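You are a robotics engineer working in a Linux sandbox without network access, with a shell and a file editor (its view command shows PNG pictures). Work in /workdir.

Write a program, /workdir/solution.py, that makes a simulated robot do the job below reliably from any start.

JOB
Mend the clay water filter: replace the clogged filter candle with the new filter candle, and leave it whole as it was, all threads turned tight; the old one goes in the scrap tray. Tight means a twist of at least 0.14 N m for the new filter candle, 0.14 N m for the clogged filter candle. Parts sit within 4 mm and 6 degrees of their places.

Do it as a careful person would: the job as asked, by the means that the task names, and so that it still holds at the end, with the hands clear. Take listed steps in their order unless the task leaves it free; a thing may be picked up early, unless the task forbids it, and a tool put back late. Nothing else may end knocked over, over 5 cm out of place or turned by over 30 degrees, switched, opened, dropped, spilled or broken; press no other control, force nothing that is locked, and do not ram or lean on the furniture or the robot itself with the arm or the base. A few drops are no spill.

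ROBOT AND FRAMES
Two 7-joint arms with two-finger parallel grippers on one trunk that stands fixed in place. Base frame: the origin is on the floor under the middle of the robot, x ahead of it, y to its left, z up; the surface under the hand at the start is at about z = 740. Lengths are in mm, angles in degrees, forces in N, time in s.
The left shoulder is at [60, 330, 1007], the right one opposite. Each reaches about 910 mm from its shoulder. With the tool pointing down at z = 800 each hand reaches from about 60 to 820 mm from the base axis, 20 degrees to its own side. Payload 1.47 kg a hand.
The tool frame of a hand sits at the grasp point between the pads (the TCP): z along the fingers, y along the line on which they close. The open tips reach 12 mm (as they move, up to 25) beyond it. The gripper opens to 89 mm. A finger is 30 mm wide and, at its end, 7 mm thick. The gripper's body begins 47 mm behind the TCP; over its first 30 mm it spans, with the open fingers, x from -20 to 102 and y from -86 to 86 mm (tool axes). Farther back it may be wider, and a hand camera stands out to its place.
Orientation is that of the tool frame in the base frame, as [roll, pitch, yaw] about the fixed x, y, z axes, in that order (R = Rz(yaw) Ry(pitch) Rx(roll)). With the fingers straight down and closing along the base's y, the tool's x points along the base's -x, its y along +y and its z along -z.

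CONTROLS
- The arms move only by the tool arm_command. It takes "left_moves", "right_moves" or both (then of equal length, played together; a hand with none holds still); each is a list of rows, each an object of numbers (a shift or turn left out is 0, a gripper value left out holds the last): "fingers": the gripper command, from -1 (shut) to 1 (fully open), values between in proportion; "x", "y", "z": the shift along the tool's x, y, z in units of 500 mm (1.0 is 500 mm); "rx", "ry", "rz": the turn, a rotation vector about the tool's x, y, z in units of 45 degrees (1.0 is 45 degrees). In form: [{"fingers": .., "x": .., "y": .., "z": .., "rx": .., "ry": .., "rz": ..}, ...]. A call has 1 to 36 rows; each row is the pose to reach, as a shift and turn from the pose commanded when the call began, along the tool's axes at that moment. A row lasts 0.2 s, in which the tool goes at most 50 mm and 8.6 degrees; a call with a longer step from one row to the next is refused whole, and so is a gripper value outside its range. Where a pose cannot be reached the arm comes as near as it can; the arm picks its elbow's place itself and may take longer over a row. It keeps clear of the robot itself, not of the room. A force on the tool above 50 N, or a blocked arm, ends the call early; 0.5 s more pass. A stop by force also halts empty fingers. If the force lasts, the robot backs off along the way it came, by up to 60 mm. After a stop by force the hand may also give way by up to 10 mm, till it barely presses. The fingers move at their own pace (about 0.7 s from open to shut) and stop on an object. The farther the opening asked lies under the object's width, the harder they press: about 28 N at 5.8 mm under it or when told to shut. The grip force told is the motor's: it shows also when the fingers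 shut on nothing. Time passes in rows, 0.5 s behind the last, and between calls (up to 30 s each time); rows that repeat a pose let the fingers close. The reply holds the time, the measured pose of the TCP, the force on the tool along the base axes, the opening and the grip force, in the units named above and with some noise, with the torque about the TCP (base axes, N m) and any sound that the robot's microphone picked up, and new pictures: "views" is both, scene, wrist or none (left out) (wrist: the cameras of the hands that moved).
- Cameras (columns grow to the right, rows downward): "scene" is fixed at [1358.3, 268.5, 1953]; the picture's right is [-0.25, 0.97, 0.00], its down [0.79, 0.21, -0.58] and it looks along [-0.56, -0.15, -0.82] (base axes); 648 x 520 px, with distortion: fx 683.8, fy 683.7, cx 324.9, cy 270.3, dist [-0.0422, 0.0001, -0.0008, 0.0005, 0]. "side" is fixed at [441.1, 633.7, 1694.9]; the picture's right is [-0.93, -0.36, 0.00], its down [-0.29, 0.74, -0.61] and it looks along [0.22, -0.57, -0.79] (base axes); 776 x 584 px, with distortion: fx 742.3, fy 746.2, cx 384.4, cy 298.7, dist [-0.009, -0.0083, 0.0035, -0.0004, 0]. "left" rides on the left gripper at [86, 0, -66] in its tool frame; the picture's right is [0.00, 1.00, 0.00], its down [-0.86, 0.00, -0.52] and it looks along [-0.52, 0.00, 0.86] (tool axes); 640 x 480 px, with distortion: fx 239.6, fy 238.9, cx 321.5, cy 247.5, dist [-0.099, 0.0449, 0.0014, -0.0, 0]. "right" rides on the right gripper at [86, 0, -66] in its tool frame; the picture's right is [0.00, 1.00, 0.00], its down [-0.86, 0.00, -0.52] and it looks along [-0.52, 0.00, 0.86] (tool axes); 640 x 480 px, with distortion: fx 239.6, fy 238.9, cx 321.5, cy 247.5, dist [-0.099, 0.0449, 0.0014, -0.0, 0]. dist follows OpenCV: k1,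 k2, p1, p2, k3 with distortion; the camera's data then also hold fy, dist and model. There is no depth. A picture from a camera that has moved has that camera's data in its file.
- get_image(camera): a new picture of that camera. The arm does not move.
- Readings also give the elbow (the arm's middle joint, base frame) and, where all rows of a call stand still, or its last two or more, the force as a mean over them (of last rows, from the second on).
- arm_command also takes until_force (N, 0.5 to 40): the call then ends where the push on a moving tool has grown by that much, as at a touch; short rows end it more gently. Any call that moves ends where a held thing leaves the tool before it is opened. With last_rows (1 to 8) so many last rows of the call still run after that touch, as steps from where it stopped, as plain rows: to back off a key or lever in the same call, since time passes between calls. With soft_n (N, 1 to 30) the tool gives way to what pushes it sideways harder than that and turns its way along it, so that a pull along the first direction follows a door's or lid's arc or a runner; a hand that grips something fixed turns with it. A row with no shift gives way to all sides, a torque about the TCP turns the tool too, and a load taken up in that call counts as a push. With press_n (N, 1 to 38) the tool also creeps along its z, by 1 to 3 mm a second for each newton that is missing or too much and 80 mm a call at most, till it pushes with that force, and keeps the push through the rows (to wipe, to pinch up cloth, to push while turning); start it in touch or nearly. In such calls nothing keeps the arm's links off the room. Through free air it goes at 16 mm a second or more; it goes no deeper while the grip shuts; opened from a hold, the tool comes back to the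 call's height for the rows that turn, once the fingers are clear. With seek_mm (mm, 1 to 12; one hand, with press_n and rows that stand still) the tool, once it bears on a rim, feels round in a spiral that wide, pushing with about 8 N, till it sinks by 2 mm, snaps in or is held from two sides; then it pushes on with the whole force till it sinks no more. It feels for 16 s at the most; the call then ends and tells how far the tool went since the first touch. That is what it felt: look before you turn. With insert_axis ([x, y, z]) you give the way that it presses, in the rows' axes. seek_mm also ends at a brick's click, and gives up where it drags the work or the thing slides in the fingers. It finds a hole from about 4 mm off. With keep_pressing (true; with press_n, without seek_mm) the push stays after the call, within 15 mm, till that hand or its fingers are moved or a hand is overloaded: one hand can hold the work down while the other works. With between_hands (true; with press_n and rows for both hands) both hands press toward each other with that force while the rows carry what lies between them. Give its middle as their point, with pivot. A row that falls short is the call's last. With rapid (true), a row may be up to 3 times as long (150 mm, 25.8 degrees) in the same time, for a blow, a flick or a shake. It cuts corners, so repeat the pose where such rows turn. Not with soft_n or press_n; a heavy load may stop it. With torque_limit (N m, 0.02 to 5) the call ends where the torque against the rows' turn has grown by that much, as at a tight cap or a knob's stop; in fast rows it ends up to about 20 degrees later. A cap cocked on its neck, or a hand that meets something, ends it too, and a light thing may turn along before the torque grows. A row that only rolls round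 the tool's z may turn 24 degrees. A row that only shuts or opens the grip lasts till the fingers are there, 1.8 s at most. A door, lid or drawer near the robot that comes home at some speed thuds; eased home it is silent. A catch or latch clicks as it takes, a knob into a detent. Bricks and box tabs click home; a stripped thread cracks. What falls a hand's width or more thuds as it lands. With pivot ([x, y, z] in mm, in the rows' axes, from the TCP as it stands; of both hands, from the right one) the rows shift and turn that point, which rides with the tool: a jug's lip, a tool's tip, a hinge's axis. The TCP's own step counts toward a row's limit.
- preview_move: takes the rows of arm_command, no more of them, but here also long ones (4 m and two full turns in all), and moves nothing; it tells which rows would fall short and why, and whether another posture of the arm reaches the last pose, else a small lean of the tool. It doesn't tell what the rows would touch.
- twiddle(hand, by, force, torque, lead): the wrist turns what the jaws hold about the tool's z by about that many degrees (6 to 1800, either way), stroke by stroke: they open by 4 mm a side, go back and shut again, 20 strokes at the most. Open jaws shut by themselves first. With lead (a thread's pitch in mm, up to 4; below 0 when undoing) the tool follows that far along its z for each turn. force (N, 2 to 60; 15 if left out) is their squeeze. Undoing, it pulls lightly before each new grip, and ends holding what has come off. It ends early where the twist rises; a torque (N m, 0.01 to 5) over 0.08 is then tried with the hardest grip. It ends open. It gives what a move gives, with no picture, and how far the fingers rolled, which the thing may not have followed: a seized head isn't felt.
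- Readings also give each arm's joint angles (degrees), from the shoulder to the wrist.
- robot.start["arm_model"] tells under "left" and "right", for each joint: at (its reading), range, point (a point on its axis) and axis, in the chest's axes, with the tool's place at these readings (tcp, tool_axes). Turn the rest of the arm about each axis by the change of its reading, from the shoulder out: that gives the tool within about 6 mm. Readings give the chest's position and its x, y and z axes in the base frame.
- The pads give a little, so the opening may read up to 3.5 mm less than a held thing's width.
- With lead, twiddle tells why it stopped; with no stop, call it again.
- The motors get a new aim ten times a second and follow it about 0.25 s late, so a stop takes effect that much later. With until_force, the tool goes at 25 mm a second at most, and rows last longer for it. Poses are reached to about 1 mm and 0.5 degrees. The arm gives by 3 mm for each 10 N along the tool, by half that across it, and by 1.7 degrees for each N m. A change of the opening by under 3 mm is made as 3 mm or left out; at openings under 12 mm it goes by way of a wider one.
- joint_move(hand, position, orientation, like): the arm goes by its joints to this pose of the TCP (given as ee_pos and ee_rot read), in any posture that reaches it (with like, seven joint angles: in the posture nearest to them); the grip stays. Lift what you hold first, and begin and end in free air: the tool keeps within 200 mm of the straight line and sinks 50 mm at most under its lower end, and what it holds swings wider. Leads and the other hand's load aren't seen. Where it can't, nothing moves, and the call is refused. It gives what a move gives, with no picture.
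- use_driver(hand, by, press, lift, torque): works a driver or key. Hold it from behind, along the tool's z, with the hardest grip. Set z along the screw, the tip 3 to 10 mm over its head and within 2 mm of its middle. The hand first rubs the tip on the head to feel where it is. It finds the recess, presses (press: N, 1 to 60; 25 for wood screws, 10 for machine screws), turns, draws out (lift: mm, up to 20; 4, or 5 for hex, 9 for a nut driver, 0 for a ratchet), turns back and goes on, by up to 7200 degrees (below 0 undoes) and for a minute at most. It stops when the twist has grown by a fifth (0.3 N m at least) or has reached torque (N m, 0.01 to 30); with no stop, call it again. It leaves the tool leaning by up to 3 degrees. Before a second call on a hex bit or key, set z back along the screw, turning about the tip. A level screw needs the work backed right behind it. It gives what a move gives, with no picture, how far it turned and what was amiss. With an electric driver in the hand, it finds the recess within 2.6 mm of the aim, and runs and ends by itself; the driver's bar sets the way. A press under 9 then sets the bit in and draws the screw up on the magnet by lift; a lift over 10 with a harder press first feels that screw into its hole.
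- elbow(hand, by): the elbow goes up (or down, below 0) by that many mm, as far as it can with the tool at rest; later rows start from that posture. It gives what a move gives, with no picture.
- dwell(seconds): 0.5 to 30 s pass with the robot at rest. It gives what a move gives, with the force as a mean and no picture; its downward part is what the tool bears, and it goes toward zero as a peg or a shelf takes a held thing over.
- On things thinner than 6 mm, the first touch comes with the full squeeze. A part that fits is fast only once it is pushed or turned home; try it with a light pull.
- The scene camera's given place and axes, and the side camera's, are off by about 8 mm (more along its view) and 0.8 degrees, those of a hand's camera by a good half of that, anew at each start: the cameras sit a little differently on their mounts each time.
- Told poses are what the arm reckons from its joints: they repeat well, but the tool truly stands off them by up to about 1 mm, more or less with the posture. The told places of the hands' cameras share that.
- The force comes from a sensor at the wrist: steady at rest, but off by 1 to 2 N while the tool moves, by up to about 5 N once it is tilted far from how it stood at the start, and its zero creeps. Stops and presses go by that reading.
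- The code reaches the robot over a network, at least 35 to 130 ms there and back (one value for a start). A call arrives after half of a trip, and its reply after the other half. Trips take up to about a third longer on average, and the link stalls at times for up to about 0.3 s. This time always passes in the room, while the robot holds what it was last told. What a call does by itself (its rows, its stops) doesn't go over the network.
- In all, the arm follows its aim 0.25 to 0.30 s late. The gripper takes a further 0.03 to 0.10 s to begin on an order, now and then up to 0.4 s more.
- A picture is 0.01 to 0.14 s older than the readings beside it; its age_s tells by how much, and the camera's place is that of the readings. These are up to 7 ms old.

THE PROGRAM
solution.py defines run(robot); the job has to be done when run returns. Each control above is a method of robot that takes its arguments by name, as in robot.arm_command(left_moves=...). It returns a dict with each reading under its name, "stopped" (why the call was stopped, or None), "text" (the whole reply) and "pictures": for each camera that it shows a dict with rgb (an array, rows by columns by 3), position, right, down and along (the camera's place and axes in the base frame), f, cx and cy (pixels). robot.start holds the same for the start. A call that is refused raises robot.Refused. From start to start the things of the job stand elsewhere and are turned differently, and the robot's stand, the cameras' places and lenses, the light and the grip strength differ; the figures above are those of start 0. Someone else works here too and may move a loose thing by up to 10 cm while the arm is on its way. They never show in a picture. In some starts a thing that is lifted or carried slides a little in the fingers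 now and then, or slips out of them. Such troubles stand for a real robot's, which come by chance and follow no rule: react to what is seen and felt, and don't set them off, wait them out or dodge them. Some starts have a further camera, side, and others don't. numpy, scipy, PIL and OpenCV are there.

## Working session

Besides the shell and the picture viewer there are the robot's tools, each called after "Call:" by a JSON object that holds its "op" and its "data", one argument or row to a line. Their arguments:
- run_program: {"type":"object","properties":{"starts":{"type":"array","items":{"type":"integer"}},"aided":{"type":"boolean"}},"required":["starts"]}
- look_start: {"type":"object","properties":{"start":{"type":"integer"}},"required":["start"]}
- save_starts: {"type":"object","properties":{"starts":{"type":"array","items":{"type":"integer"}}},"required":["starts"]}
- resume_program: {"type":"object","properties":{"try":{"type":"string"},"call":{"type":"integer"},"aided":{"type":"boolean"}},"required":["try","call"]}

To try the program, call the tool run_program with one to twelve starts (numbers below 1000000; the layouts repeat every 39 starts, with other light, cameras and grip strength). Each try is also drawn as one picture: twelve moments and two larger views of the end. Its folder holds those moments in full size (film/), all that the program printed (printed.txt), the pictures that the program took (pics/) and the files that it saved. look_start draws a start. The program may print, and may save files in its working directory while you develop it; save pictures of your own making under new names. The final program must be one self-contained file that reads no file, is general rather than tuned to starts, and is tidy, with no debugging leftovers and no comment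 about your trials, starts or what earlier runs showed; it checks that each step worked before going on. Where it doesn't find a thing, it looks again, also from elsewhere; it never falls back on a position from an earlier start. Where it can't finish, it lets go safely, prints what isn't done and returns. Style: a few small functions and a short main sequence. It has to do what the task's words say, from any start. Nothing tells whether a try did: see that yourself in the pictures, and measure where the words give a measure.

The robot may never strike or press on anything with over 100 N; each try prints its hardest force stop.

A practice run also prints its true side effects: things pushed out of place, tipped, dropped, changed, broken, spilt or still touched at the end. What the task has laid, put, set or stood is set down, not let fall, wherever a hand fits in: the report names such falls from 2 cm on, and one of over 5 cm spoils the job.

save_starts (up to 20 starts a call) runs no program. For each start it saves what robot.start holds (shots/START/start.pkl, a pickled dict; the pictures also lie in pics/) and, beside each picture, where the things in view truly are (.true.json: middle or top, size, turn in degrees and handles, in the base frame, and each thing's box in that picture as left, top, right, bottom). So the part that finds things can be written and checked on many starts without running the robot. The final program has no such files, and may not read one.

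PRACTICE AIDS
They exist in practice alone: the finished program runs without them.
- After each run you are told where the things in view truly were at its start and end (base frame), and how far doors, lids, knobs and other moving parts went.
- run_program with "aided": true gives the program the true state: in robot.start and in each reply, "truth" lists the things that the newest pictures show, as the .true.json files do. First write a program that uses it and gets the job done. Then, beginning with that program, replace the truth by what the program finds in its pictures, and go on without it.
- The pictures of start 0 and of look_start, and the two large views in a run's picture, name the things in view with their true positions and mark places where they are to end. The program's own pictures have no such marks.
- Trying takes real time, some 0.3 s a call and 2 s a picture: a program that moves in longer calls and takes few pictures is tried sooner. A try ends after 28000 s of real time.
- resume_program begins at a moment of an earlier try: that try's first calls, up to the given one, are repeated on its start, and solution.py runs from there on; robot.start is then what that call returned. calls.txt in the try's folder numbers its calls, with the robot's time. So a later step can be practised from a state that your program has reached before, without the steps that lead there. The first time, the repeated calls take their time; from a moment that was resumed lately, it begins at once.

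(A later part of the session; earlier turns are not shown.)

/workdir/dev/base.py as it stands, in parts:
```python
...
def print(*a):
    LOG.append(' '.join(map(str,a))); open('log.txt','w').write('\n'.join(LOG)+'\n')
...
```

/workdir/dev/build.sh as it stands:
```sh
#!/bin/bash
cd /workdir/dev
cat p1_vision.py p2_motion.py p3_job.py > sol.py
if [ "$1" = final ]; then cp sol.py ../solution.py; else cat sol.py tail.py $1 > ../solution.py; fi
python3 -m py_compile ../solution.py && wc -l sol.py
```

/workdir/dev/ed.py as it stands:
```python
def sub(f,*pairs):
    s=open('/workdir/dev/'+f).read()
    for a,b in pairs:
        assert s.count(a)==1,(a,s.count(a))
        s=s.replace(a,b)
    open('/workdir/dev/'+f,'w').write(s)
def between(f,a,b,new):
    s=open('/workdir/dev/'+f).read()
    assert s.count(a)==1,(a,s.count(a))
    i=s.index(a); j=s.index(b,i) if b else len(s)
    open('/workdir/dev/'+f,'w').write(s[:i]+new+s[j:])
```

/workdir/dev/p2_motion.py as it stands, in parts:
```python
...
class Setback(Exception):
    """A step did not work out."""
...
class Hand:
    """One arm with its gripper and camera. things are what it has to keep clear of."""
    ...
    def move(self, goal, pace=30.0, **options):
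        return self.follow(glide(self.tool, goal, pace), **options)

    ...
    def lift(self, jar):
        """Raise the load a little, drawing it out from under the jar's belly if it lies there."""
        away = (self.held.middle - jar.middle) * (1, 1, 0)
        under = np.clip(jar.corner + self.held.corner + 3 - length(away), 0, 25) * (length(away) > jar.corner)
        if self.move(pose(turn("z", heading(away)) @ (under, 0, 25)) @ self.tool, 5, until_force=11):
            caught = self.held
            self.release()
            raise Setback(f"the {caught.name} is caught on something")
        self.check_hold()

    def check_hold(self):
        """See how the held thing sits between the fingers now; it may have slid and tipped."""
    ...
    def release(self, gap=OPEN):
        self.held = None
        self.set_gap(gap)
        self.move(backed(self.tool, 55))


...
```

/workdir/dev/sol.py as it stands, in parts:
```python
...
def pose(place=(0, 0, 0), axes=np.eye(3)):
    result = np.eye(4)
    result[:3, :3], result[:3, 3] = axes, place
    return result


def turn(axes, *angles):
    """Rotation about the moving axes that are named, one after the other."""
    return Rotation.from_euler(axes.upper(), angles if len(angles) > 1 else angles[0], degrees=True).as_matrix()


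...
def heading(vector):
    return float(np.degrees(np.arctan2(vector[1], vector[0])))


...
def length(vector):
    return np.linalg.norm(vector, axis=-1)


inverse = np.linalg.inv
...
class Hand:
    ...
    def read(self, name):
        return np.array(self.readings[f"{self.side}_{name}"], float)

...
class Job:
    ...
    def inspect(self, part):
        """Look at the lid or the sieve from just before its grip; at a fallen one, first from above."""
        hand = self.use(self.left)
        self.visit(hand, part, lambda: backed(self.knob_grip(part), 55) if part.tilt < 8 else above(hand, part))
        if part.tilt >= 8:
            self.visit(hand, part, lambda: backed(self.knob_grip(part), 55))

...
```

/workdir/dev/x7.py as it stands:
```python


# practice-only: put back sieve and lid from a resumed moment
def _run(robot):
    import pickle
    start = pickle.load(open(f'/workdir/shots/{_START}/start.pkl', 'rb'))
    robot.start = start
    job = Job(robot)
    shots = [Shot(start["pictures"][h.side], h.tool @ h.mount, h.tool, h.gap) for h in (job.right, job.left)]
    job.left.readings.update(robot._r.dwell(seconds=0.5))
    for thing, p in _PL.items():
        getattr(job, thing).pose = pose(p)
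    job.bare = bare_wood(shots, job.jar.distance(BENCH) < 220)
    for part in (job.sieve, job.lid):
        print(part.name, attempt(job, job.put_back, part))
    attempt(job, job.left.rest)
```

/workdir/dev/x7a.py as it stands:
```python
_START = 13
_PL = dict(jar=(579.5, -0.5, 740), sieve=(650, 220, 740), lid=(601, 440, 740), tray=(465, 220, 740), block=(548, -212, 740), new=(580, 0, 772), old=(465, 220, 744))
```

```bash
cd /workdir/dev; python3 - <<'EOF'
from ed import *
sub("p2_motion.py", ("np.clip(jar.corner + self.held.corner + 3 - length(away), 0, 25)", "np.clip(jar.corner + self.held.corner + 12 - length(away), 0, 35)"))
EOF
./build.sh "x7.py x7a.py"
```

```text
1125 sol.py
```

Call:
{"op": "resume_program", "data": {
  "try": "runs/025_start13",
  "call": 186,
  "aided": true
}}

```text
start 13: the program ran to its end; ended at 425 s after 43 calls; force stops 0; side effects: none; picture: runs/029_start13/film.png
truly, at the start (base frame, mm): clay lid middle [580.0, 0.0, 903.0], turned -90.0 degrees; new filter candle middle [511.0, -282.0, 766.0], turned -86.0 degrees; scrap top [465.0, 220.0, 744.0], turned -90.0 degrees; scrap tray middle [465.0, 220.0, 754.0], turned -90.0 degrees; candle block middle [548.0, -212.0, 749.0], turned -88.0 degrees; upper filter jar middle [580.0, 0.0, 808.0], turned -90.0 degrees
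truly, at the end (base frame, mm): filter sieve middle [579.0, 1.0, 878.0], turned -94.0 degrees; clay lid middle [580.0, -1.0, 903.0], turned -90.0 degrees; new filter candle middle [580.0, 0.0, 809.0], turned 74.0 degrees; clogged filter candle middle [464.0, 215.0, 770.0], turned 159.0 degrees; scrap top [464.0, 216.0, 744.0], turned -90.0 degrees; scrap tray middle [464.0, 216.0, 754.0], turned -90.0 degrees; candle block middle [548.0, -213.0, 749.0], turned -88.0 degrees
sieve True
lid True
```

```bash
cd /workdir/dev; ./build.sh
```

```text
1125 sol.py
```

Call:
{"op": "run_program", "data": {
  "starts": [85,86,87,88,89,90,91,92,93,94,95,96]
}}

```text
start 85: the program ran to its end; ended at 383 s after 201 calls; force stops 0; side effects: none; picture: runs/030_start85/film.png
truly, at the start (base frame, mm): clay lid middle [580.0, 50.0, 903.0], turned -90.0 degrees; new filter candle middle [461.0, -258.0, 766.0], turned 79.0 degrees; scrap top [465.0, 270.0, 744.0], turned -90.0 degrees; candle block middle [470.0, -140.0, 749.0], turned -90.0 degrees; scrap tray middle [465.0, 270.0, 754.0], turned -90.0 degrees; upper filter jar middle [580.0, 50.0, 808.0], turned -90.0 degrees
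truly, at the end (base frame, mm): clay lid middle [580.0, 50.0, 903.0], turned -90.0 degrees; new filter candle middle [580.0, 50.0, 809.0], turned 124.0 degrees; clogged filter candle middle [453.0, 262.0, 770.0], turned 178.0 degrees; scrap top [465.0, 270.0, 744.0], turned -90.0 degrees; scrap tray middle [465.0, 270.0, 754.0], turned -90.0 degrees; candle block middle [470.0, -140.0, 749.0], turned -90.0 degrees; upper filter jar middle [580.0, 50.0, 808.0], turned -90.0 degrees
The filter is mended.

start 86: the program ran to its end; ended at 381 s after 203 calls; force stops 0; side effects: none; picture: runs/030_start86/film.png
truly, at the start (base frame, mm): clay lid middle [580.0, -50.0, 903.0], turned -90.0 degrees; new filter candle middle [588.0, -228.0, 766.0], turned -30.0 degrees; scrap top [465.0, 170.0, 744.0], turned -90.0 degrees; scrap tray middle [465.0, 170.0, 754.0], turned -90.0 degrees; upper filter jar middle [580.0, -50.0, 808.0], turned -90.0 degrees; candle block middle [470.0, -240.0, 749.0], turned -90.0 degrees
truly, at the end (base frame, mm): clay lid middle [581.0, -50.0, 903.0], turned -90.0 degrees; new filter candle middle [580.0, -50.0, 809.0], turned -153.0 degrees; clogged filter candle middle [462.0, 179.0, 770.0], turned -29.0 degrees; scrap top [465.0, 170.0, 744.0], turned -90.0 degrees; candle block middle [470.0, -240.0, 749.0], turned -90.0 degrees; scrap tray middle [465.0, 170.0, 754.0], turned -90.0 degrees
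The filter is mended.

start 87: the program ran to its end; ended at 373 s after 202 calls; force stops 0; side effects: none; picture: runs/030_start87/film.png
truly, at the start (base frame, mm): clay lid middle [580.0, 50.0, 903.0], turned -90.0 degrees; new filter candle middle [501.0, -271.0, 766.0], turned -53.0 degrees; scrap top [465.0, 270.0, 744.0], turned -90.0 degrees; candle block middle [574.0, -188.0, 749.0], turned -52.0 degrees; upper filter jar middle [580.0, 50.0, 808.0], turned -90.0 degrees; scrap tray middle [465.0, 270.0, 754.0], turned -90.0 degrees
truly, at the end (base frame, mm): clay lid middle [581.0, 49.0, 903.0], turned -90.0 degrees; new filter candle middle [581.0, 49.0, 809.0], turned -11.0 degrees; clogged filter candle middle [453.0, 262.0, 770.0], turned 178.0 degrees; scrap top [465.0, 270.0, 744.0], turned -90.0 degrees; scrap tray middle [465.0, 270.0, 754.0], turned -90.0 degrees; candle block middle [574.0, -188.0, 749.0], turned -52.0 degrees
The filter is mended.

start 88: the program ran to its end; ended at 380 s after 201 calls; force stops 0; side effects: none; picture: runs/030_start88/film.png
truly, at the start (base frame, mm): clay lid middle [580.0, 0.0, 903.0], turned -90.0 degrees; new filter candle middle [499.0, -241.0, 766.0], turned -93.0 degrees; scrap top [465.0, 220.0, 744.0], turned -90.0 degrees; upper filter jar middle [580.0, 0.0, 808.0], turned -90.0 degrees; scrap tray middle [465.0, 220.0, 754.0], turned -90.0 degrees; candle block middle [605.0, -222.0, 749.0], turned -84.0 degrees
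truly, at the end (base frame, mm): clay lid middle [582.0, 0.0, 903.0], turned -90.0 degrees; new filter candle middle [581.0, 0.0, 809.0], turned 75.0 degrees; clogged filter candle middle [459.0, 231.0, 770.0], turned -29.0 degrees; scrap top [465.0, 220.0, 744.0], turned -90.0 degrees; scrap tray middle [465.0, 220.0, 754.0], turned -90.0 degrees; candle block middle [605.0, -223.0, 749.0], turned -84.0 degrees
The filter is mended.

start 89: the program ran to its end; ended at 387 s after 203 calls; force stops 0; side effects: none; picture: runs/030_start89/film.png
truly, at the start (base frame, mm): clay lid middle [580.0, 50.0, 903.0], turned -90.0 degrees; new filter candle middle [529.0, -241.0, 766.0], turned -49.0 degrees; scrap top [465.0, 270.0, 744.0], turned -90.0 degrees; candle block middle [437.0, -129.0, 749.0], turned -116.0 degrees; scrap tray middle [465.0, 270.0, 754.0], turned -90.0 degrees; upper filter jar middle [580.0, 50.0, 808.0], turned -90.0 degrees
truly, at the end (base frame, mm): clay lid middle [582.0, 50.0, 903.0], turned -91.0 degrees; new filter candle middle [580.0, 51.0, 809.0], turned -58.0 degrees; clogged filter candle middle [453.0, 262.0, 770.0], turned 179.0 degrees; scrap top [465.0, 270.0, 744.0], turned -90.0 degrees; scrap tray middle [465.0, 270.0, 754.0], turned -90.0 degrees; candle block middle [436.0, -129.0, 749.0], turned -116.0 degrees; upper filter jar middle [580.0, 51.0, 808.0], turned -90.0 degrees
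The filter is mended.

start 90: the program ran to its end; ended at 384 s after 203 calls; force stops 0; side effects: none; picture: runs/030_start90/film.png
truly, at the start (base frame, mm): clay lid middle [580.0, 0.0, 903.0], turned -90.0 degrees; new filter candle middle [553.0, -271.0, 766.0], turned 6.0 degrees; scrap top [465.0, 220.0, 744.0], turned -90.0 degrees; candle block middle [470.0, -190.0, 749.0], turned -90.0 degrees; scrap tray middle [465.0, 220.0, 754.0], turned -90.0 degrees; upper filter jar middle [580.0, 0.0, 808.0], turned -90.0 degrees
truly, at the end (base frame, mm): clay lid middle [581.0, 0.0, 903.0], turned -90.0 degrees; new filter candle middle [580.0, 0.0, 809.0], turned 113.0 degrees; clogged filter candle middle [468.0, 225.0, 770.0], turned -27.0 degrees; scrap top [465.0, 220.0, 744.0], turned -90.0 degrees; scrap tray middle [465.0, 220.0, 754.0], turned -90.0 degrees; candle block middle [470.0, -190.0, 749.0], turned -90.0 degrees
The filter is mended.

start 91: the program ran to its end; ended at 364 s after 198 calls; force stops 0; side effects: none; picture: runs/030_start91/film.png
truly, at the start (base frame, mm): clay lid middle [580.0, 0.0, 903.0], turned -90.0 degrees; new filter candle middle [511.0, -282.0, 766.0], turned -86.0 degrees; scrap top [465.0, 220.0, 744.0], turned -90.0 degrees; scrap tray middle [465.0, 220.0, 754.0], turned -90.0 degrees; upper filter jar middle [580.0, 0.0, 808.0], turned -90.0 degrees; candle block middle [548.0, -212.0, 749.0], turned -88.0 degrees
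truly, at the end (base frame, mm): clay lid middle [580.0, 0.0, 903.0], turned -92.0 degrees; new filter candle middle [580.0, 0.0, 809.0], turned 80.0 degrees; clogged filter candle middle [468.0, 224.0, 770.0], turned -28.0 degrees; scrap top [465.0, 220.0, 744.0], turned -90.0 degrees; scrap tray middle [465.0, 220.0, 754.0], turned -90.0 degrees; candle block middle [548.0, -212.0, 749.0], turned -88.0 degrees
The filter is mended.

start 92: the program ran to its end; ended at 386 s after 206 calls; force stops 0; side effects: none; picture: runs/030_start92/film.png
truly, at the start (base frame, mm): clay lid middle [630.0, 50.0, 903.0], turned -90.0 degrees; new filter candle middle [507.0, -239.0, 766.0], turned 176.0 degrees; scrap top [515.0, 270.0, 744.0], turned -90.0 degrees; scrap tray middle [515.0, 270.0, 754.0], turned -90.0 degrees; upper filter jar middle [630.0, 50.0, 808.0], turned -90.0 degrees; candle block middle [520.0, -140.0, 749.0], turned -90.0 degrees
truly, at the end (base frame, mm): clay lid middle [630.0, 50.0, 903.0], turned -90.0 degrees; new filter candle middle [630.0, 51.0, 809.0], turned 110.0 degrees; clogged filter candle middle [507.0, 271.0, 770.0], turned -166.0 degrees; scrap top [515.0, 270.0, 744.0], turned -90.0 degrees; scrap tray middle [515.0, 270.0, 754.0], turned -90.0 degrees; candle block middle [520.0, -140.0, 749.0], turned -90.0 degrees
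The filter is mended.

start 93: the program ran to its end; ended at 396 s after 204 calls; force stops 0; side effects: none; picture: runs/030_start93/film.png
truly, at the start (base frame, mm): clay lid middle [580.0, 0.0, 903.0], turned -90.0 degrees; new filter candle middle [397.0, -129.0, 766.0], turned 45.0 degrees; scrap top [465.0, 220.0, 744.0], turned -90.0 degrees; candle block middle [470.0, -190.0, 749.0], turned -90.0 degrees; scrap tray middle [465.0, 220.0, 754.0], turned -90.0 degrees; upper filter jar middle [580.0, 0.0, 808.0], turned -90.0 degrees
truly, at the end (base frame, mm): clay lid middle [582.0, -1.0, 903.0], turned -93.0 degrees; new filter candle middle [581.0, 0.0, 809.0], turned 127.0 degrees; clogged filter candle middle [468.0, 224.0, 770.0], turned -27.0 degrees; scrap top [465.0, 220.0, 744.0], turned -90.0 degrees; scrap tray middle [465.0, 220.0, 754.0], turned -90.0 degrees; candle block middle [470.0, -190.0, 749.0], turned -90.0 degrees
The filter is mended.

start 94: the program ran to its end; ended at 381 s after 200 calls; force stops 0; side effects: none; picture: runs/030_start94/film.png
truly, at the start (base frame, mm): clay lid middle [580.0, 0.0, 903.0], turned -90.0 degrees; new filter candle middle [554.0, -247.0, 766.0], turned 17.0 degrees; scrap top [465.0, 220.0, 744.0], turned -90.0 degrees; scrap tray middle [465.0, 220.0, 754.0], turned -90.0 degrees; candle block middle [470.0, -190.0, 749.0], turned -90.0 degrees; upper filter jar middle [580.0, 0.0, 808.0], turned -90.0 degrees
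truly, at the end (base frame, mm): clay lid middle [581.0, 0.0, 903.0], turned -90.0 degrees; new filter candle middle [580.0, 0.0, 809.0], turned 114.0 degrees; clogged filter candle middle [470.0, 227.0, 770.0], turned -27.0 degrees; scrap top [465.0, 220.0, 744.0], turned -90.0 degrees; scrap tray middle [465.0, 220.0, 754.0], turned -90.0 degrees; candle block middle [470.0, -190.0, 749.0], turned -90.0 degrees
The filter is mended.

start 95: the program ran to its end; ended at 402 s after 203 calls; force stops 0; side effects: none; picture: runs/030_start95/film.png
truly, at the start (base frame, mm): clay lid middle [580.0, 0.0, 903.0], turned -90.0 degrees; new filter candle middle [522.0, -291.0, 766.0], turned -158.0 degrees; scrap top [465.0, 220.0, 744.0], turned -90.0 degrees; candle block middle [470.0, -190.0, 749.0], turned -90.0 degrees; upper filter jar middle [580.0, 0.0, 808.0], turned -90.0 degrees; scrap tray middle [465.0, 220.0, 754.0], turned -90.0 degrees
truly, at the end (base frame, mm): clay lid middle [581.0, -1.0, 903.0], turned -91.0 degrees; new filter candle middle [580.0, 0.0, 809.0], turned 114.0 degrees; clogged filter candle middle [474.0, 213.0, 770.0], turned -179.0 degrees; scrap top [465.0, 220.0, 744.0], turned -90.0 degrees; scrap tray middle [465.0, 220.0, 754.0], turned -90.0 degrees; candle block middle [470.0, -190.0, 749.0], turned -90.0 degrees
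The filter is mended.

start 96: the program ran to its end; ended at 389 s after 216 calls; force stops 0; side effects: none; picture: runs/030_start96/film.png
truly, at the start (base frame, mm): clay lid middle [580.0, -100.0, 903.0], turned -90.0 degrees; new filter candle middle [587.0, -319.0, 766.0], turned 91.0 degrees; scrap top [465.0, 120.0, 744.0], turned -90.0 degrees; scrap tray middle [465.0, 120.0, 754.0], turned -90.0 degrees; candle block middle [470.0, -290.0, 749.0], turned -90.0 degrees; upper filter jar middle [580.0, -100.0, 808.0], turned -90.0 degrees
truly, at the end (base frame, mm): clay lid middle [581.0, -100.0, 903.0], turned -86.0 degrees; new filter candle middle [580.0, -100.0, 809.0], turned -23.0 degrees; clogged filter candle middle [461.0, 131.0, 770.0], turned -29.0 degrees; scrap top [465.0, 120.0, 744.0], turned -90.0 degrees; candle block middle [470.0, -289.0, 749.0], turned -90.0 degrees; scrap tray middle [465.0, 120.0, 754.0], turned -90.0 degrees; upper filter jar middle [580.0, -100.0, 808.0], turned -90.0 degrees
Setback: the new candle slipped out of the fingers.
The filter is mended.
```

```bash
cd /workdir; cat > dev/sum.sh <<'EOF'
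#!/bin/bash
# per try: final twist, turns, last sieve and lid fits, setbacks
for d in /workdir/runs/$1_start*; do
  l=$d/log.txt
  mz=$(grep -B1 "< tighten" $l | grep -o "Mz[-0-9.]*" | tr '\n' ' ')
  tn=$(grep "< screw_in" $l | awk '{printf "%d ", $3}')
  sv=$(grep "spot sieve" $l | tail -1 | sed 's/.*\] \[\(.*\)\] ax.*/\1/')
  echo "$(basename $d) $mz turn $tn sieve $sv $(grep -c SETBACK $l)"
done
EOF
chmod +x dev/sum.sh; dev/sum.sh 030; grep -n -B6 -A22 SETBACK runs/030_start96/log.txt | grep -v image | cut -c1-210
```

```text
030_start85 Mz0.2  turn 1068  sieve 579.2 50.4 877.8 0
030_start86 Mz0.21  turn 1069  sieve 581.1 -49.7 878.1 0
030_start87 Mz0.23  turn 1072  sieve 580.6 50.2 878.4 0
030_start88 Mz0.21  turn 1069  sieve 581.0 0.2 878.1 0
030_start89 Mz0.22  turn 1071  sieve 581.0 50.7 877.9 0
030_start90 Mz0.2  turn 1070  sieve 581.6 0.7 878.3 0
030_start91 Mz0.2  turn 1069  sieve 579.6 -0.6 877.7 0
030_start92 Mz0.21  turn 1069  sieve 629.6 50.8 878.4 0
030_start93 Mz0.21  turn 1070  sieve 581.7 -0.3 878.1 0
030_start94 Mz0.2  turn 1070  sieve 578.8 0.3 877.6 0
030_start95 Mz0.22  turn 1070  sieve 580.2 0.8 877.8 0
030_start96 Mz0.21  turn 1070  sieve 579.6 -100.7 878.2 1
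189-#125 [214] r n7 {'until_force': 6} p[471.1 -289.9 830.1] r[-179.8 0.1 5.3] F[0.1 0.3 -0.1] Mz0.01 g65.5 q7 -11 q[-99, -9, 105, 139, 14, 40]  
190-#126 [216] r n1  p[471.1 -290.0 830.1] r[-179.7 0.1 5.3] F[0.0 0.4 0.1] Mz0.01 g49.5 q7 -11 q[-99, -9, 105, 139, 14, 40]  
191-#127 [218] r n7 {'until_force': 11} p[471.0 -289.2 856.1] r[-179.8 0.1 5.3] F[-0.1 0.2 -0.1] Mz0.01 g49.1 q7 7 q[-94, 6, 99, 138, -8, 43]  
193-   hold new candle [0.17, 0.65, 0.68, 0.61, 0.52, 0.58, 0.31, 0.25, 0.55] change [3.3 0.6 23.2 -0.1 -2.8 0.0] [472.1 -289.6 797.9] tilt 2.9 
194-#129 [220] r n14  p[498.9 -289.6 894.3] r[-179.6 0.7 5.4] F[0.2 0.4 -0.4] Mz0.01 g0.0 q7 -3 q[-91, -2, 96, 129, 4, 51] stopped in row 5 (right hand): the held thing left the tool; the commanded pose is now 
195:! SETBACK fit_new the new candle slipped out of the fingers
196-> let_go
197-#130 [222] r n1  p[498.7 -289.8 894.1] r[-179.6 0.7 5.3] F[0.1 0.4 -0.3] Mz0.0 g66.3 q7 -3 q[-91, -2, 96, 129, 4, 51]  
198-> fit_new
199-#131 [223] r n5  p[499.2 -289.7 966.3] r[179.8 0.0 5.2] F[-0.1 0.3 -0.2] Mz0.01 g88.9 q7 13 q[-101, 16, 112, 122, -16, 64]  
201-   spot new candle True [0.19, 0.97, 0.36, 0.32, 0.23] [469.1 -287.5 794.9] ax[0.001, -0.001, 1.0] yaw 0.0 
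202-#133 [226] r n5  p[469.2 -287.7 924.4] r[-179.9 0.1 6.0] F[0.0 0.4 0.1] Mz0.01 g88.9 q7 17 q[-105, 20, 115, 132, -21, 58]  
204-   spot new candle True [0.96] [469.4 -287.7 794.9] ax[0.001, -0.001, 1.0] yaw 0.0 
205-> pick_candle new candle
206-#135 [227] r n4  p[469.7 -287.6 890.8] r[-179.9 0.1 5.9] F[0.2 0.4 -0.1] Mz0.01 g88.9 q7 15 q[-101, 16, 109, 135, -19, 52]  
208-   spot new candle True [0.91] [469.5 -287.7 794.9] ax[0.0, -0.001, 1.0] yaw 0.0 
209-> take new candle
210-#137 [228] r n1  p[469.7 -287.6 890.8] r[-179.9 0.1 5.9] F[0.1 0.3 -0.1] Mz0.01 g65.9 q7 15 q[-101, 16, 109, 135, -19, 52]  
211-#138 [230] r n4  p[469.1 -287.4 865.1] r[180.0 -0.1 6.0] F[0.3 0.0 -0.2] Mz0.0 g65.9 q7 11 q[-97, 10, 103, 138, -14, 46]  
212-#139 [232] r n7 {'until_force': 6} p[470.0 -287.7 829.3] r[180.0 -0.1 6.0] F[-0.1 0.4 0.1] Mz0.01 g65.9 q7 11 q[-71, 9, 76, 140, -14, 39]  
213-#140 [233] r n1  p[470.1 -287.9 829.4] r[180.0 -0.2 6.0] F[-0.3 0.5 0.1] Mz0.01 g49.1 q7 11 q[-71, 9, 76, 140, -14, 39]  
214-#141 [235] r n7 {'until_force': 11} p[469.9 -288.1 854.3] r[180.0 -0.1 6.0] F[0.2 0.3 -2.0] Mz0.0 g49.1 q7 8 q[-92, 8, 98, 138, -11, 43]  
216-   hold new candle [0.91] change [0.7 0.1 -1.4 0.0 -0.3 -0.0] [469.9 -288.2 821.3] tilt 0.2 
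217-#143 [239] r n13  p[611.3 -288.0 868.8] r[-179.9 0.0 5.9] F[-0.1 0.5 -1.3] Mz0.0 g49.1 q7 19 q[-41, 33, 54, 104, -31, 59]  
```

View /workdir/runs/030_start96/film.png

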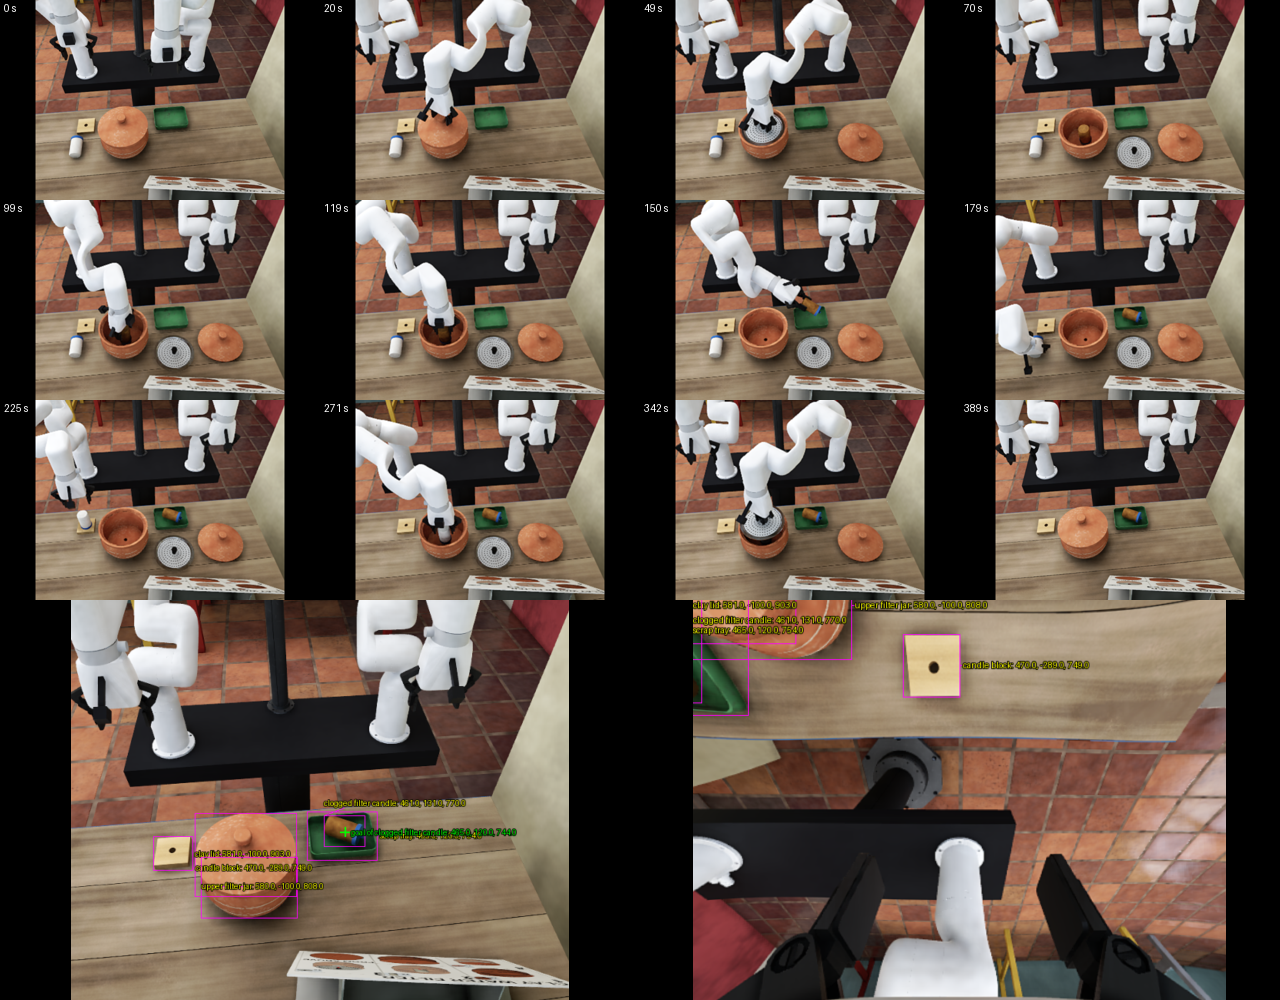

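```bash
cd /workdir; python3 - <<'EOF'
import glob,re,numpy as np
rows=[]
for f in sorted(glob.glob('runs/0[12][0-9]_start*/log.txt')+glob.glob('runs/03[0-9]_start*/log.txt')):
    n=int(f[5:8])
    if n<13 or n in (18,20,21,22,23,24,25,27,28,29): continue
    L=open(f).read().split('\n')
    for i,l in enumerate(L):
        m=re.match(r'\s+hold (lid|sieve|clogged candle|new candle) (\[.*?\]) change \[(.*?)\]',l)
        if m:
            c=np.array(m.group(3).split(),float)
            nxt=''
            for k in L[i+1:i+9]:
                if 'SETBACK' in k: nxt=k[10:70]; break
                if k.startswith('   hold') or 'g88' in k or 'g65' in k or 'g66' in k: break
            prev=[k for k in L[max(i-3,0):i] if k.startswith('#') and 'image' not in k]
            rows.append((f[5:-8],m.group(1),c,nxt,'lift' if prev and "11}" in prev[-1] else 'other', max(eval(m.group(2)))))
print(len(rows))
for r in rows:
    if np.linalg.norm(r[2][:3])>5 or np.linalg.norm(r[2][3:])>8 or r[3]: print(r[0],r[1],r[2].tolist(),r[4],r[5],r[3])
EOF
```

```text
1338
013_start15 lid [0.3, -0.0, -0.5, 0.0, -0.3, 0.0] other 0.97 put_aside the lid slipped out of the fingers
013_start15 new candle [0.0, 0.0, 0.2, -0.0, -1.0, 0.2] other 0.76 stand_in_block the new candle slipped out of the fingers
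013_start16 lid [0.5, -0.1, -0.0, -0.1, -0.7, 0.0] other 0.95 put_aside the lid slipped out of the fingers
013_start16 sieve [-0.1, 0.2, 0.1, 0.4, -0.2, 0.0] other 0.95 put_aside the sieve slipped out of the fingers
013_start16 clogged candle [-0.7, -1.0, 0.4, 0.2, -1.0, -0.0] other 0.95 scrap_old the clogged candle slipped out of the fingers
013_start17 sieve [-0.4, 0.3, 0.2, 0.2, -0.2, 0.0] other 0.97 put_aside the sieve slipped out of the fingers
013_start17 sieve [-0.2, 0.2, -0.6, 0.3, 0.2, -0.0] other 0.91 put_back the sieve slipped out of the fingers
013_start18 lid [0.4, -0.1, -0.1, 0.1, -0.4, -0.0] other 0.95 put_aside the lid slipped out of the fingers
013_start18 clogged candle [-2.3, -0.8, -0.6, 0.1, 0.1, -0.0] other 0.82 scrap_old the clogged candle slipped out of the fingers
013_start19 lid [0.2, -0.1, -0.2, 0.0, -0.2, -0.0] other 0.98 put_aside the lid slipped out of the fingers
013_start19 sieve [0.0, 0.1, 0.1, -0.2, -0.2, -0.0] other 1.0 put_aside the sieve slipped out of the fingers
013_start19 clogged candle [0.4, -0.8, -0.8, 0.2, -0.2, 0.0] other 0.79 scrap_old the clogged candle slipped out of the fingers
013_start20 lid [-0.6, -0.1, -0.8, -0.4, -0.1, -0.0] other 0.92 put_aside the lid slipped out of the fingers
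013_start20 sieve [-0.2, 0.2, 0.1, 0.1, -0.4, 0.0] other 0.97 put_aside the sieve slipped out of the fingers
013_start20 clogged candle [-0.0, -0.2, 1.0, -0.1, -0.4, -0.0] other 0.95 scrap_old the clogged candle slipped out of the fingers
013_start20 sieve [-0.8, 0.1, -0.6, 0.2, 0.6, 0.0] other 0.84 put_back the sieve slipped out of the fingers
013_start21 sieve [0.1, 0.1, 0.0, -0.2, 0.2, 0.0] other 0.91 put_aside the sieve slipped out of the fingers
013_start21 new candle [-0.1, -0.1, 1.2, -0.0, -2.1, -0.0] other 0.87 stand_in_block the new candle slipped out of the fingers
013_start21 sieve [1.0, 0.5, -0.7, 0.7, -0.3, 0.0] other 0.77 put_back the sieve slipped out of the fingers
013_start21 lid [0.8, 0.0, -0.6, -0.4, -0.3, -0.0] other 1.0 put_back the lid slipped out of the fingers
013_start22 lid [0.0, -0.0, -0.4, 0.1, -0.2, -0.0] other 0.92 put_aside the lid slipped out of the fingers
013_start22 new candle [0.2, -0.0, -0.2, 0.0, -1.1, -0.0] other 0.84 stand_in_block the new candle slipped out of the fingers
013_start23 lid [-0.2, -0.2, -0.4, -0.1, -0.3, 0.0] other 0.95 put_aside the lid slipped out of the fingers
013_start24 sieve [0.5, 0.2, 0.4, 0.4, -0.1, -0.0] other 0.95 put_aside the sieve slipped out of the fingers
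013_start24 clogged candle [0.0, -0.0, 0.0, -0.0, -0.0, -0.0] other 0.41 lay_candle the clogged candle met something before it was do
013_start24 clogged candle [0.2, -0.0, 1.2, 0.1, 0.5, -0.0] other 0.65 look_around the right hand could not get where it should
013_start24 clogged candle [0.9, -0.1, 0.7, 0.1, -0.2, 0.0] other 0.79 look_around the clogged candle slipped out of the fingers
013_start25 sieve [-0.2, 0.2, -0.3, 0.2, 0.1, 0.0] other 0.98 put_aside the sieve slipped out of the fingers
013_start25 new candle [1.0, -0.3, 3.4, 0.0, -5.1, -0.0] other 0.8 stand_in_block the hand has no room to handle the new candle
013_start25 new candle [-0.0, -0.0, 2.0, 0.0, -2.1, 0.1] other 0.8 stand_in_block the new candle slipped out of the fingers
013_start25 sieve [-0.1, 0.2, -0.7, 0.6, 0.3, 0.0] other 0.86 put_back the sieve slipped out of the fingers
013_start26 clogged candle [-0.1, 0.1, 0.7, -0.0, -0.5, 0.0] other 0.8 scrap_old the clogged candle slipped out of the fingers
014_start27 lid [0.3, 0.1, -0.2, -0.1, -0.0, 0.0] lift 0.97 put_aside the lid slipped out of the fingers
014_start28 clogged candle [0.2, 0.1, 0.6, -0.0, -0.5, 0.0] lift 0.87 scrap_old the clogged candle slipped out of the fingers
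014_start28 clogged candle [0.3, -0.4, 6.2, 0.1, 0.3, 0.0] other 0.8 
014_start28 new candle [-0.1, 0.0, 0.6, -0.1, 0.3, 0.0] other 0.82 screw_in the new candle slipped out of the fingers
014_start29 sieve [0.2, 0.1, 0.2, -0.1, -0.3, -0.0] lift 0.97 put_aside the sieve slipped out of the fingers
014_start29 new candle [0.0, -0.0, 0.0, -0.0, 0.6, 0.0] other 0.91 screw_in the new candle slipped out of the fingers
014_start30 lid [0.2, -0.2, -0.7, 0.1, -0.2, 0.0] lift 0.9 put_aside the lid slipped out of the fingers
014_start30 sieve [-0.2, 0.3, 10.5, 0.2, -0.1, -0.0] lift 0.89 put_aside the sieve slipped out of the fingers
014_start30 lid [-0.1, 0.0, -0.9, 0.1, 0.3, -0.0] lift 0.9 put_back the lid slipped out of the fingers
014_start31 clogged candle [0.5, -0.5, 0.2, 0.0, -0.6, -0.0] lift 0.82 scrap_old the clogged candle slipped out of the fingers
014_start31 new candle [-0.2, 0.1, -0.0, -0.0, 0.9, -0.0] other 0.87 screw_in the new candle slipped out of the fingers
014_start31 new candle [0.7, 0.0, 5.9, 0.1, -0.1, -0.0] other 0.91 
014_start31 new candle [1.3, 0.0, 7.1, 0.0, -1.1, -0.0] other 0.88 
014_start31 sieve [0.2, 0.2, 0.3, 0.5, -0.2, -0.0] lift 0.89 put_back the sieve slipped out of the fingers
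014_start31 lid [0.6, -0.5, 10.1, -3.4, -0.7, 0.1] other 0.97 
014_start32 lid [-0.4, -0.1, -0.6, 0.1, 0.1, 0.0] lift 0.98 put_aside the lid slipped out of the fingers
014_start33 lid [0.6, 0.0, 1.1, 0.0, -0.1, 0.0] lift 0.92 put_aside the lid slipped out of the fingers
014_start33 lid [0.2, -0.1, -1.0, 0.0, -0.1, -0.0] lift 0.92 put_aside the lid slipped out of the fingers
014_start33 new candle [-0.1, 0.0, -0.2, -0.0, 0.8, 0.0] other 0.93 screw_in the new candle slipped out of the fingers
014_start33 new candle [-11.3, 0.0, 23.0, -0.0, -6.1, -0.0] lift 0.52 
014_start34 new candle [1.3, 0.1, -2.2, -0.0, 1.1, 0.0] lift 0.73 stand_in_block the new candle slipped out of the fingers
014_start34 new candle [-0.1, 0.1, -0.0, -0.0, 0.3, 0.0] other 0.93 screw_in the new candle slipped out of the fingers
014_start34 lid [0.6, 0.2, -0.3, 0.3, -0.2, 0.0] lift 1.0 put_back the lid slipped out of the fingers
014_start35 sieve [-2.8, -0.0, -0.3, -0.9, 11.8, -0.1] other 0.9 
014_start35 sieve [-1.7, -0.3, 1.0, -2.2, 10.2, 0.1] other 0.95 
014_start35 sieve [-1.1, -0.3, 0.7, -1.1, 11.2, 0.3] other 0.84 
014_start35 lid [-0.2, -0.0, 0.3, 0.2, 0.4, 0.0] lift 1.0 put_back the lid slipped out of the fingers
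014_start36 lid [0.3, -0.0, 0.0, -0.2, -0.0, -0.0] lift 1.0 put_aside the lid slipped out of the fingers
014_start36 clogged candle [0.2, 0.1, 1.5, -0.1, -0.8, -0.0] lift 0.9 scrap_old the clogged candle slipped out of the fingers
014_start36 new candle [-1.1, -0.0, 14.6, 0.0, 0.3, 0.0] lift 0.81 
014_start36 new candle [0.4, -0.0, -0.4, 0.0, -0.0, 0.0] other 0.95 screw_in the new candle slipped out of the fingers
014_start36 new candle [-0.3, -0.1, 5.4, -0.1, 0.5, 0.0] other 0.91 
014_start37 lid [0.3, -0.0, -0.4, 0.1, -0.2, 0.0] lift 1.0 put_aside the lid slipped out of the fingers
014_start37 clogged candle [1.2, 0.1, 6.4, 0.1, -0.6, -0.0] other 0.84 
014_start37 new candle [-0.4, 0.0, 21.7, 0.0, -0.3, -0.0] lift 0.83 
014_start37 sieve [-0.7, 0.1, 0.4, 0.3, 0.0, -0.0] lift 0.91 put_back the sieve slipped out of the fingers
014_start37 lid [-0.5, -0.0, 19.1, 0.0, 0.1, 0.0] lift 1.0 put_back the lid slipped out of the fingers
014_start37 lid [0.7, 0.0, -0.6, -0.5, -0.3, -0.0] lift 1.0 put_back the lid slipped out of the fingers
014_start38 clogged candle [-1.1, -0.5, 0.6, 0.0, -0.4, -0.0] lift 0.79 scrap_old the clogged candle slipped out of the fingers
014_start38 new candle [0.4, 0.0, -0.1, 0.0, -1.4, 0.0] lift 0.96 stand_in_block the new candle slipped out of the fingers
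014_start38 sieve [-0.3, -0.1, 0.8, 0.3, -0.0, 0.0] lift 0.91 put_back the sieve slipped out of the fingers
014_start38 lid [0.4, 0.0, -0.4, -0.1, -0.3, 0.0] lift 1.0 put_back the lid slipped out of the fingers
015_start40 clogged candle [1.6, -0.1, 5.3, -0.1, -0.3, 0.0] other 0.88 
015_start47 new candle [0.2, -0.0, 6.5, 0.0, 0.6, -0.0] other 0.98 
015_start48 clogged candle [5.5, -0.3, -9.1, -0.0, 6.2, -0.0] other 0.84 
015_start50 clogged candle [5.1, -0.2, -0.1, 0.1, -6.4, -0.0] other 0.88 
015_start51 lid [-0.1, 0.0, 6.5, -0.5, 0.2, 0.0] other 1.0 
015_start51 lid [0.0, -0.2, 6.3, -0.5, -0.3, -0.0] other 0.97 
016_start56 sieve [0.9, -0.2, 17.4, -0.6, -0.5, 0.0] lift 0.98 
016_start58 new candle [-0.2, -0.0, 9.9, 0.0, 0.8, -0.0] lift 0.86 
016_start59 sieve [-0.0, -0.0, -0.1, 0.0, -0.0, -0.0] other 0.84 put_aside the sieve met something before it was down
016_start59 sieve [0.0, -0.0, 0.0, -0.0, -0.0, 0.0] other 0.21 put_aside the sieve met something before it was down
016_start59 sieve [0.0, -0.0, 0.0, -0.0, -0.0, 0.0] other 0.27 put_aside the sieve met something before it was down
016_start59 sieve [0.0, -0.0, 0.0, -0.0, -0.0, 0.0] other 0.18 put_aside the sieve met something before it was down
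016_start59 sieve [-0.4, 0.1, 0.1, 1.4, 2.3, 0.0] other 0.95 put_aside the sieve met something before it was down
016_start60 lid [0.3, -0.1, -0.4, -0.1, -0.2, -0.0] lift 0.92 put_aside the lid slipped out of the fingers
016_start60 lid [-1.8, 0.1, 5.0, -0.2, 0.2, 0.0] other 1.0 
016_start60 new candle [-0.8, -0.1, 0.1, -0.0, 0.1, -0.1] lift 0.85 stand_in_block the new candle slipped out of the fingers
016_start61 lid [0.5, 0.0, -0.6, 0.3, -0.3, 0.0] lift 1.0 put_back the lid slipped out of the fingers
016_start61 lid [0.6, 0.0, -0.8, -0.0, 0.1, 0.0] lift 1.0 put_back the lid slipped out of the fingers
017_start66 sieve [-1.1, 0.2, 10.9, 0.5, 0.5, 0.0] lift 0.98 
017_start66 sieve [0.9, -0.1, 9.5, -0.5, -0.7, -0.0] other 1.0 
017_start67 new candle [0.5, 0.4, 19.8, -0.2, -0.4, -0.0] lift 0.9 
017_start69 clogged candle [0.3, 0.3, 6.3, -0.1, -2.1, -0.0] other 0.93 
017_start69 new candle [0.4, 0.3, -0.6, 0.0, 0.2, 0.0] other 0.85 stand_in_block the new candle slipped out of the fingers
017_start69 new candle [0.0, -0.0, 6.4, -0.0, 1.0, 0.0] other 0.89 
017_start69 lid [-0.0, -0.4, 6.3, -0.6, -0.3, 0.0] other 0.95 
017_start71 sieve [0.2, 0.3, 0.1, 0.3, -0.5, 0.0] lift 0.99 put_aside the sieve slipped out of the fingers
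017_start71 new candle [0.4, 0.1, -1.4, 0.0, -0.2, -0.0] lift 0.89 fit_new the new candle slipped out of the fingers
019_start77 new candle [1.0, -0.1, -0.8, -0.0, -1.7, -0.1] lift 0.93 stand_in_block the hand has no room to handle the new candle
019_start77 new candle [0.9, 0.1, -1.5, 0.0, 0.5, -0.0] lift 0.85 fit_new the right hand could not get where it should
019_start78 lid [-1.5, -0.0, 17.7, 0.3, -0.0, 0.0] lift 0.95 put_aside the lid slipped out of the fingers
019_start78 sieve [-0.3, 0.0, 6.2, -0.3, -0.4, -0.0] other 0.99 
019_start79 lid [-0.6, -0.1, -0.5, -0.1, -0.0, 0.0] lift 0.98 put_aside the lid slipped out of the fingers
019_start84 lid [0.1, -0.1, 6.9, -0.6, -0.3, 0.0] other 0.97 
030_start88 new candle [-12.9, 0.2, 12.8, -0.0, 4.3, 0.0] other 0.77 
030_start91 clogged candle [2.0, 0.5, 6.6, -0.0, -3.6, 0.0] other 0.93 
030_start91 lid [0.6, -0.2, 6.4, -0.8, -0.5, 0.0] other 0.9 
030_start93 clogged candle [0.5, 0.2, 6.8, -0.1, -0.1, 0.0] other 0.86 
030_start96 lid [-4.6, 0.1, 6.9, -0.1, 1.3, 0.0] other 1.0 
030_start96 new candle [3.3, 0.6, 23.2, -0.1, -2.8, 0.0] lift 0.68 fit_new the new candle slipped out of the fingers
```

```bash
cd /workdir/dev; python3 - <<'EOF'
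from ed import *
between("p2_motion.py", "    def lift(self, jar):", "    def check_hold(self):", '''    def lift(self, jar):
        """Raise the load a little, out from under the jar's belly if it lies there. Put it back if it sticks or slides."""
        thing, start, hold = self.held, self.tool, self.in_hand
        away = (thing.middle - jar.middle) * (1, 1, 0)
        under = np.clip(jar.corner + thing.corner + 12 - length(away), 0, 35) * (length(away) > jar.corner)
        caught = self.move(pose(turn("z", heading(away)) @ (under, 0, 25)) @ start, 5, until_force=11)
        self.check_hold()
        if caught or length((self.in_hand @ inverse(hold))[:3, 3]) > 12:
            self.move(start, 2.5, until_force=3.5)
            self.release(thing.width + 17)
            raise Setback(f"the {thing.name} did not come up with the hand")

''')
EOF
sed -n '/def lift/,/def check_hold/p' p2_motion.py; cat ed.py
cat > x8.py <<'EOF'


# practice-only: let the load slide at the first lift of each thing by easing the grip for a moment
_CAP, _MAXSET = 900, 9
_seen = {}
_ch = Hand.check_hold
def _ch2(self):
    import inspect
    if inspect.stack()[1].function == "lift" and not _seen.get(self.held.name):
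        _seen[self.held.name] = 1
        _ch(self); self.in_hand = pose((0, 0, 15)) @ self.in_hand
        return
    _seen[self.held.name] = _seen.get(self.held.name, 0) and 1
    _ch(self)
Hand.check_hold = _ch2
EOF
./build.sh x8.py
```

```text
    def lift(self, jar):
        """Raise the load a little, out from under the jar's belly if it lies there. Put it back if it sticks or slides."""
        thing, start, hold = self.held, self.tool, self.in_hand
        away = (thing.middle - jar.middle) * (1, 1, 0)
        under = np.clip(jar.corner + thing.corner + 12 - length(away), 0, 35) * (length(away) > jar.corner)
        caught = self.move(pose(turn("z", heading(away)) @ (under, 0, 25)) @ start, 5, until_force=11)
        self.check_hold()
        if caught or length((self.in_hand @ inverse(hold))[:3, 3]) > 12:
            self.move(start, 2.5, until_force=3.5)
            self.release(thing.width + 17)
            raise Setback(f"the {thing.name} did not come up with the hand")

    def check_hold(self):
def sub(f,*pairs):
    s=open('/workdir/dev/'+f).read()
    for a,b in pairs:
        assert s.count(a)==1,(a,s.count(a))
        s=s.replace(a,b)
    open('/workdir/dev/'+f,'w').write(s)
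def between(f,a,b,new):
    s=open('/workdir/dev/'+f).read()
    assert s.count(a)==1,(a,s.count(a))
    i=s.index(a); j=s.index(b,i) if b else len(s)
    open('/workdir/dev/'+f,'w').write(s[:i]+new+s[j:])
1127 sol.py
```

Call:
{"op": "run_program", "data": {
  "starts": [96,3,35],
  "aided": true
}}

```text
start 96: the program ran to its end; ended at 112 s after 80 calls; force stops 0; side effects: none; picture: runs/031_start96/film.png
truly, at the start (base frame, mm): clay lid middle [580.0, -100.0, 903.0], turned -90.0 degrees; new filter candle middle [587.0, -319.0, 766.0], turned 91.0 degrees; scrap top [465.0, 120.0, 744.0], turned -90.0 degrees; scrap tray middle [465.0, 120.0, 754.0], turned -90.0 degrees; candle block middle [470.0, -290.0, 749.0], turned -90.0 degrees; upper filter jar middle [580.0, -100.0, 808.0], turned -90.0 degrees
truly, at the end (base frame, mm): filter sieve middle [580.0, -100.0, 878.0], turned -90.0 degrees; clay lid middle [621.0, 329.0, 775.0], turned -88.0 degrees; new filter candle middle [587.0, -319.0, 766.0], turned 91.0 degrees; scrap top [465.0, 120.0, 744.0], turned -90.0 degrees; candle block middle [470.0, -290.0, 749.0], turned -90.0 degrees; scrap tray middle [465.0, 120.0, 754.0], turned -90.0 degrees; upper filter jar middle [580.0, -100.0, 808.0], turned -90.0 degrees
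Setback: the lid slipped out of the fingers.
Setback: the lid did not come up with the hand.
Setback: the lid did not come up with the hand.
Setback: the sieve did not come up with the hand.
Setback: the hand has no room to handle the sieve.
Setback: the hand has no room to handle the sieve.
Setback: the hand has no room to handle the sieve.
Setback: the hand has no room to handle the sieve.
Setback: the hand has no room to handle the sieve.
Not done: take out the sieve, scrap the clogged candle, screw in the new candle, put back the sieve, put back the lid.

start 3: the program ran to its end; ended at 84 s after 63 calls; force stops 0; side effects: none; picture: runs/031_start3/film.png
truly, at the start (base frame, mm): clay lid middle [630.0, -50.0, 903.0], turned -90.0 degrees; new filter candle middle [447.0, -116.0, 766.0], turned 40.0 degrees; scrap top [515.0, 170.0, 744.0], turned -90.0 degrees; scrap tray middle [515.0, 170.0, 754.0], turned -90.0 degrees; candle block middle [520.0, -240.0, 749.0], turned -90.0 degrees; upper filter jar middle [630.0, -50.0, 808.0], turned -90.0 degrees
truly, at the end (base frame, mm): filter sieve middle [630.0, -50.0, 878.0], turned -90.0 degrees; clay lid middle [670.0, 439.0, 775.0], turned -90.0 degrees; new filter candle middle [447.0, -116.0, 766.0], turned 40.0 degrees; scrap top [515.0, 170.0, 744.0], turned -90.0 degrees; candle block middle [520.0, -240.0, 749.0], turned -90.0 degrees; scrap tray middle [515.0, 170.0, 754.0], turned -90.0 degrees
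Setback: the lid did not come up with the hand.
Setback: the sieve did not come up with the hand.
Setback: the hand has no room to handle the sieve.
Setback: the hand has no room to handle the sieve.
Setback: the hand has no room to handle the sieve.
Setback: the hand has no room to handle the sieve.
Setback: the hand has no room to handle the sieve.
Not done: take out the sieve, scrap the clogged candle, screw in the new candle, put back the sieve, put back the lid.

start 35: the program ran to its end; ended at 85 s after 88 calls; force stops 0; side effects: none; picture: runs/031_start35/film.png
truly, at the start (base frame, mm): clay lid middle [680.0, -100.0, 903.0], turned -90.0 degrees; new filter candle middle [729.0, -347.0, 766.0], turned 50.0 degrees; scrap top [565.0, 120.0, 744.0], turned -90.0 degrees; scrap tray middle [565.0, 120.0, 754.0], turned -90.0 degrees
truly, at the end (base frame, mm): filter sieve middle [680.0, -100.0, 878.0], turned -90.0 degrees; clay lid middle [690.0, 308.0, 775.0], turned -90.0 degrees; new filter candle middle [729.0, -347.0, 766.0], turned 50.0 degrees; scrap top [565.0, 120.0, 744.0], turned -90.0 degrees; candle block middle [570.0, -290.0, 749.0], turned -90.0 degrees; scrap tray middle [565.0, 120.0, 754.0], turned -90.0 degrees
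Setback: the lid did not come up with the hand.
Setback: the sieve did not come up with the hand.
Setback: the hand has no room to handle the sieve.
Setback: the hand has no room to handle the sieve.
Setback: the hand has no room to handle the sieve.
Setback: the hand has no room to handle the sieve.
Setback: the hand has no room to handle the sieve.
Not done: take out the sieve, scrap the clogged candle, screw in the new candle, put back the sieve, put back the lid.
```

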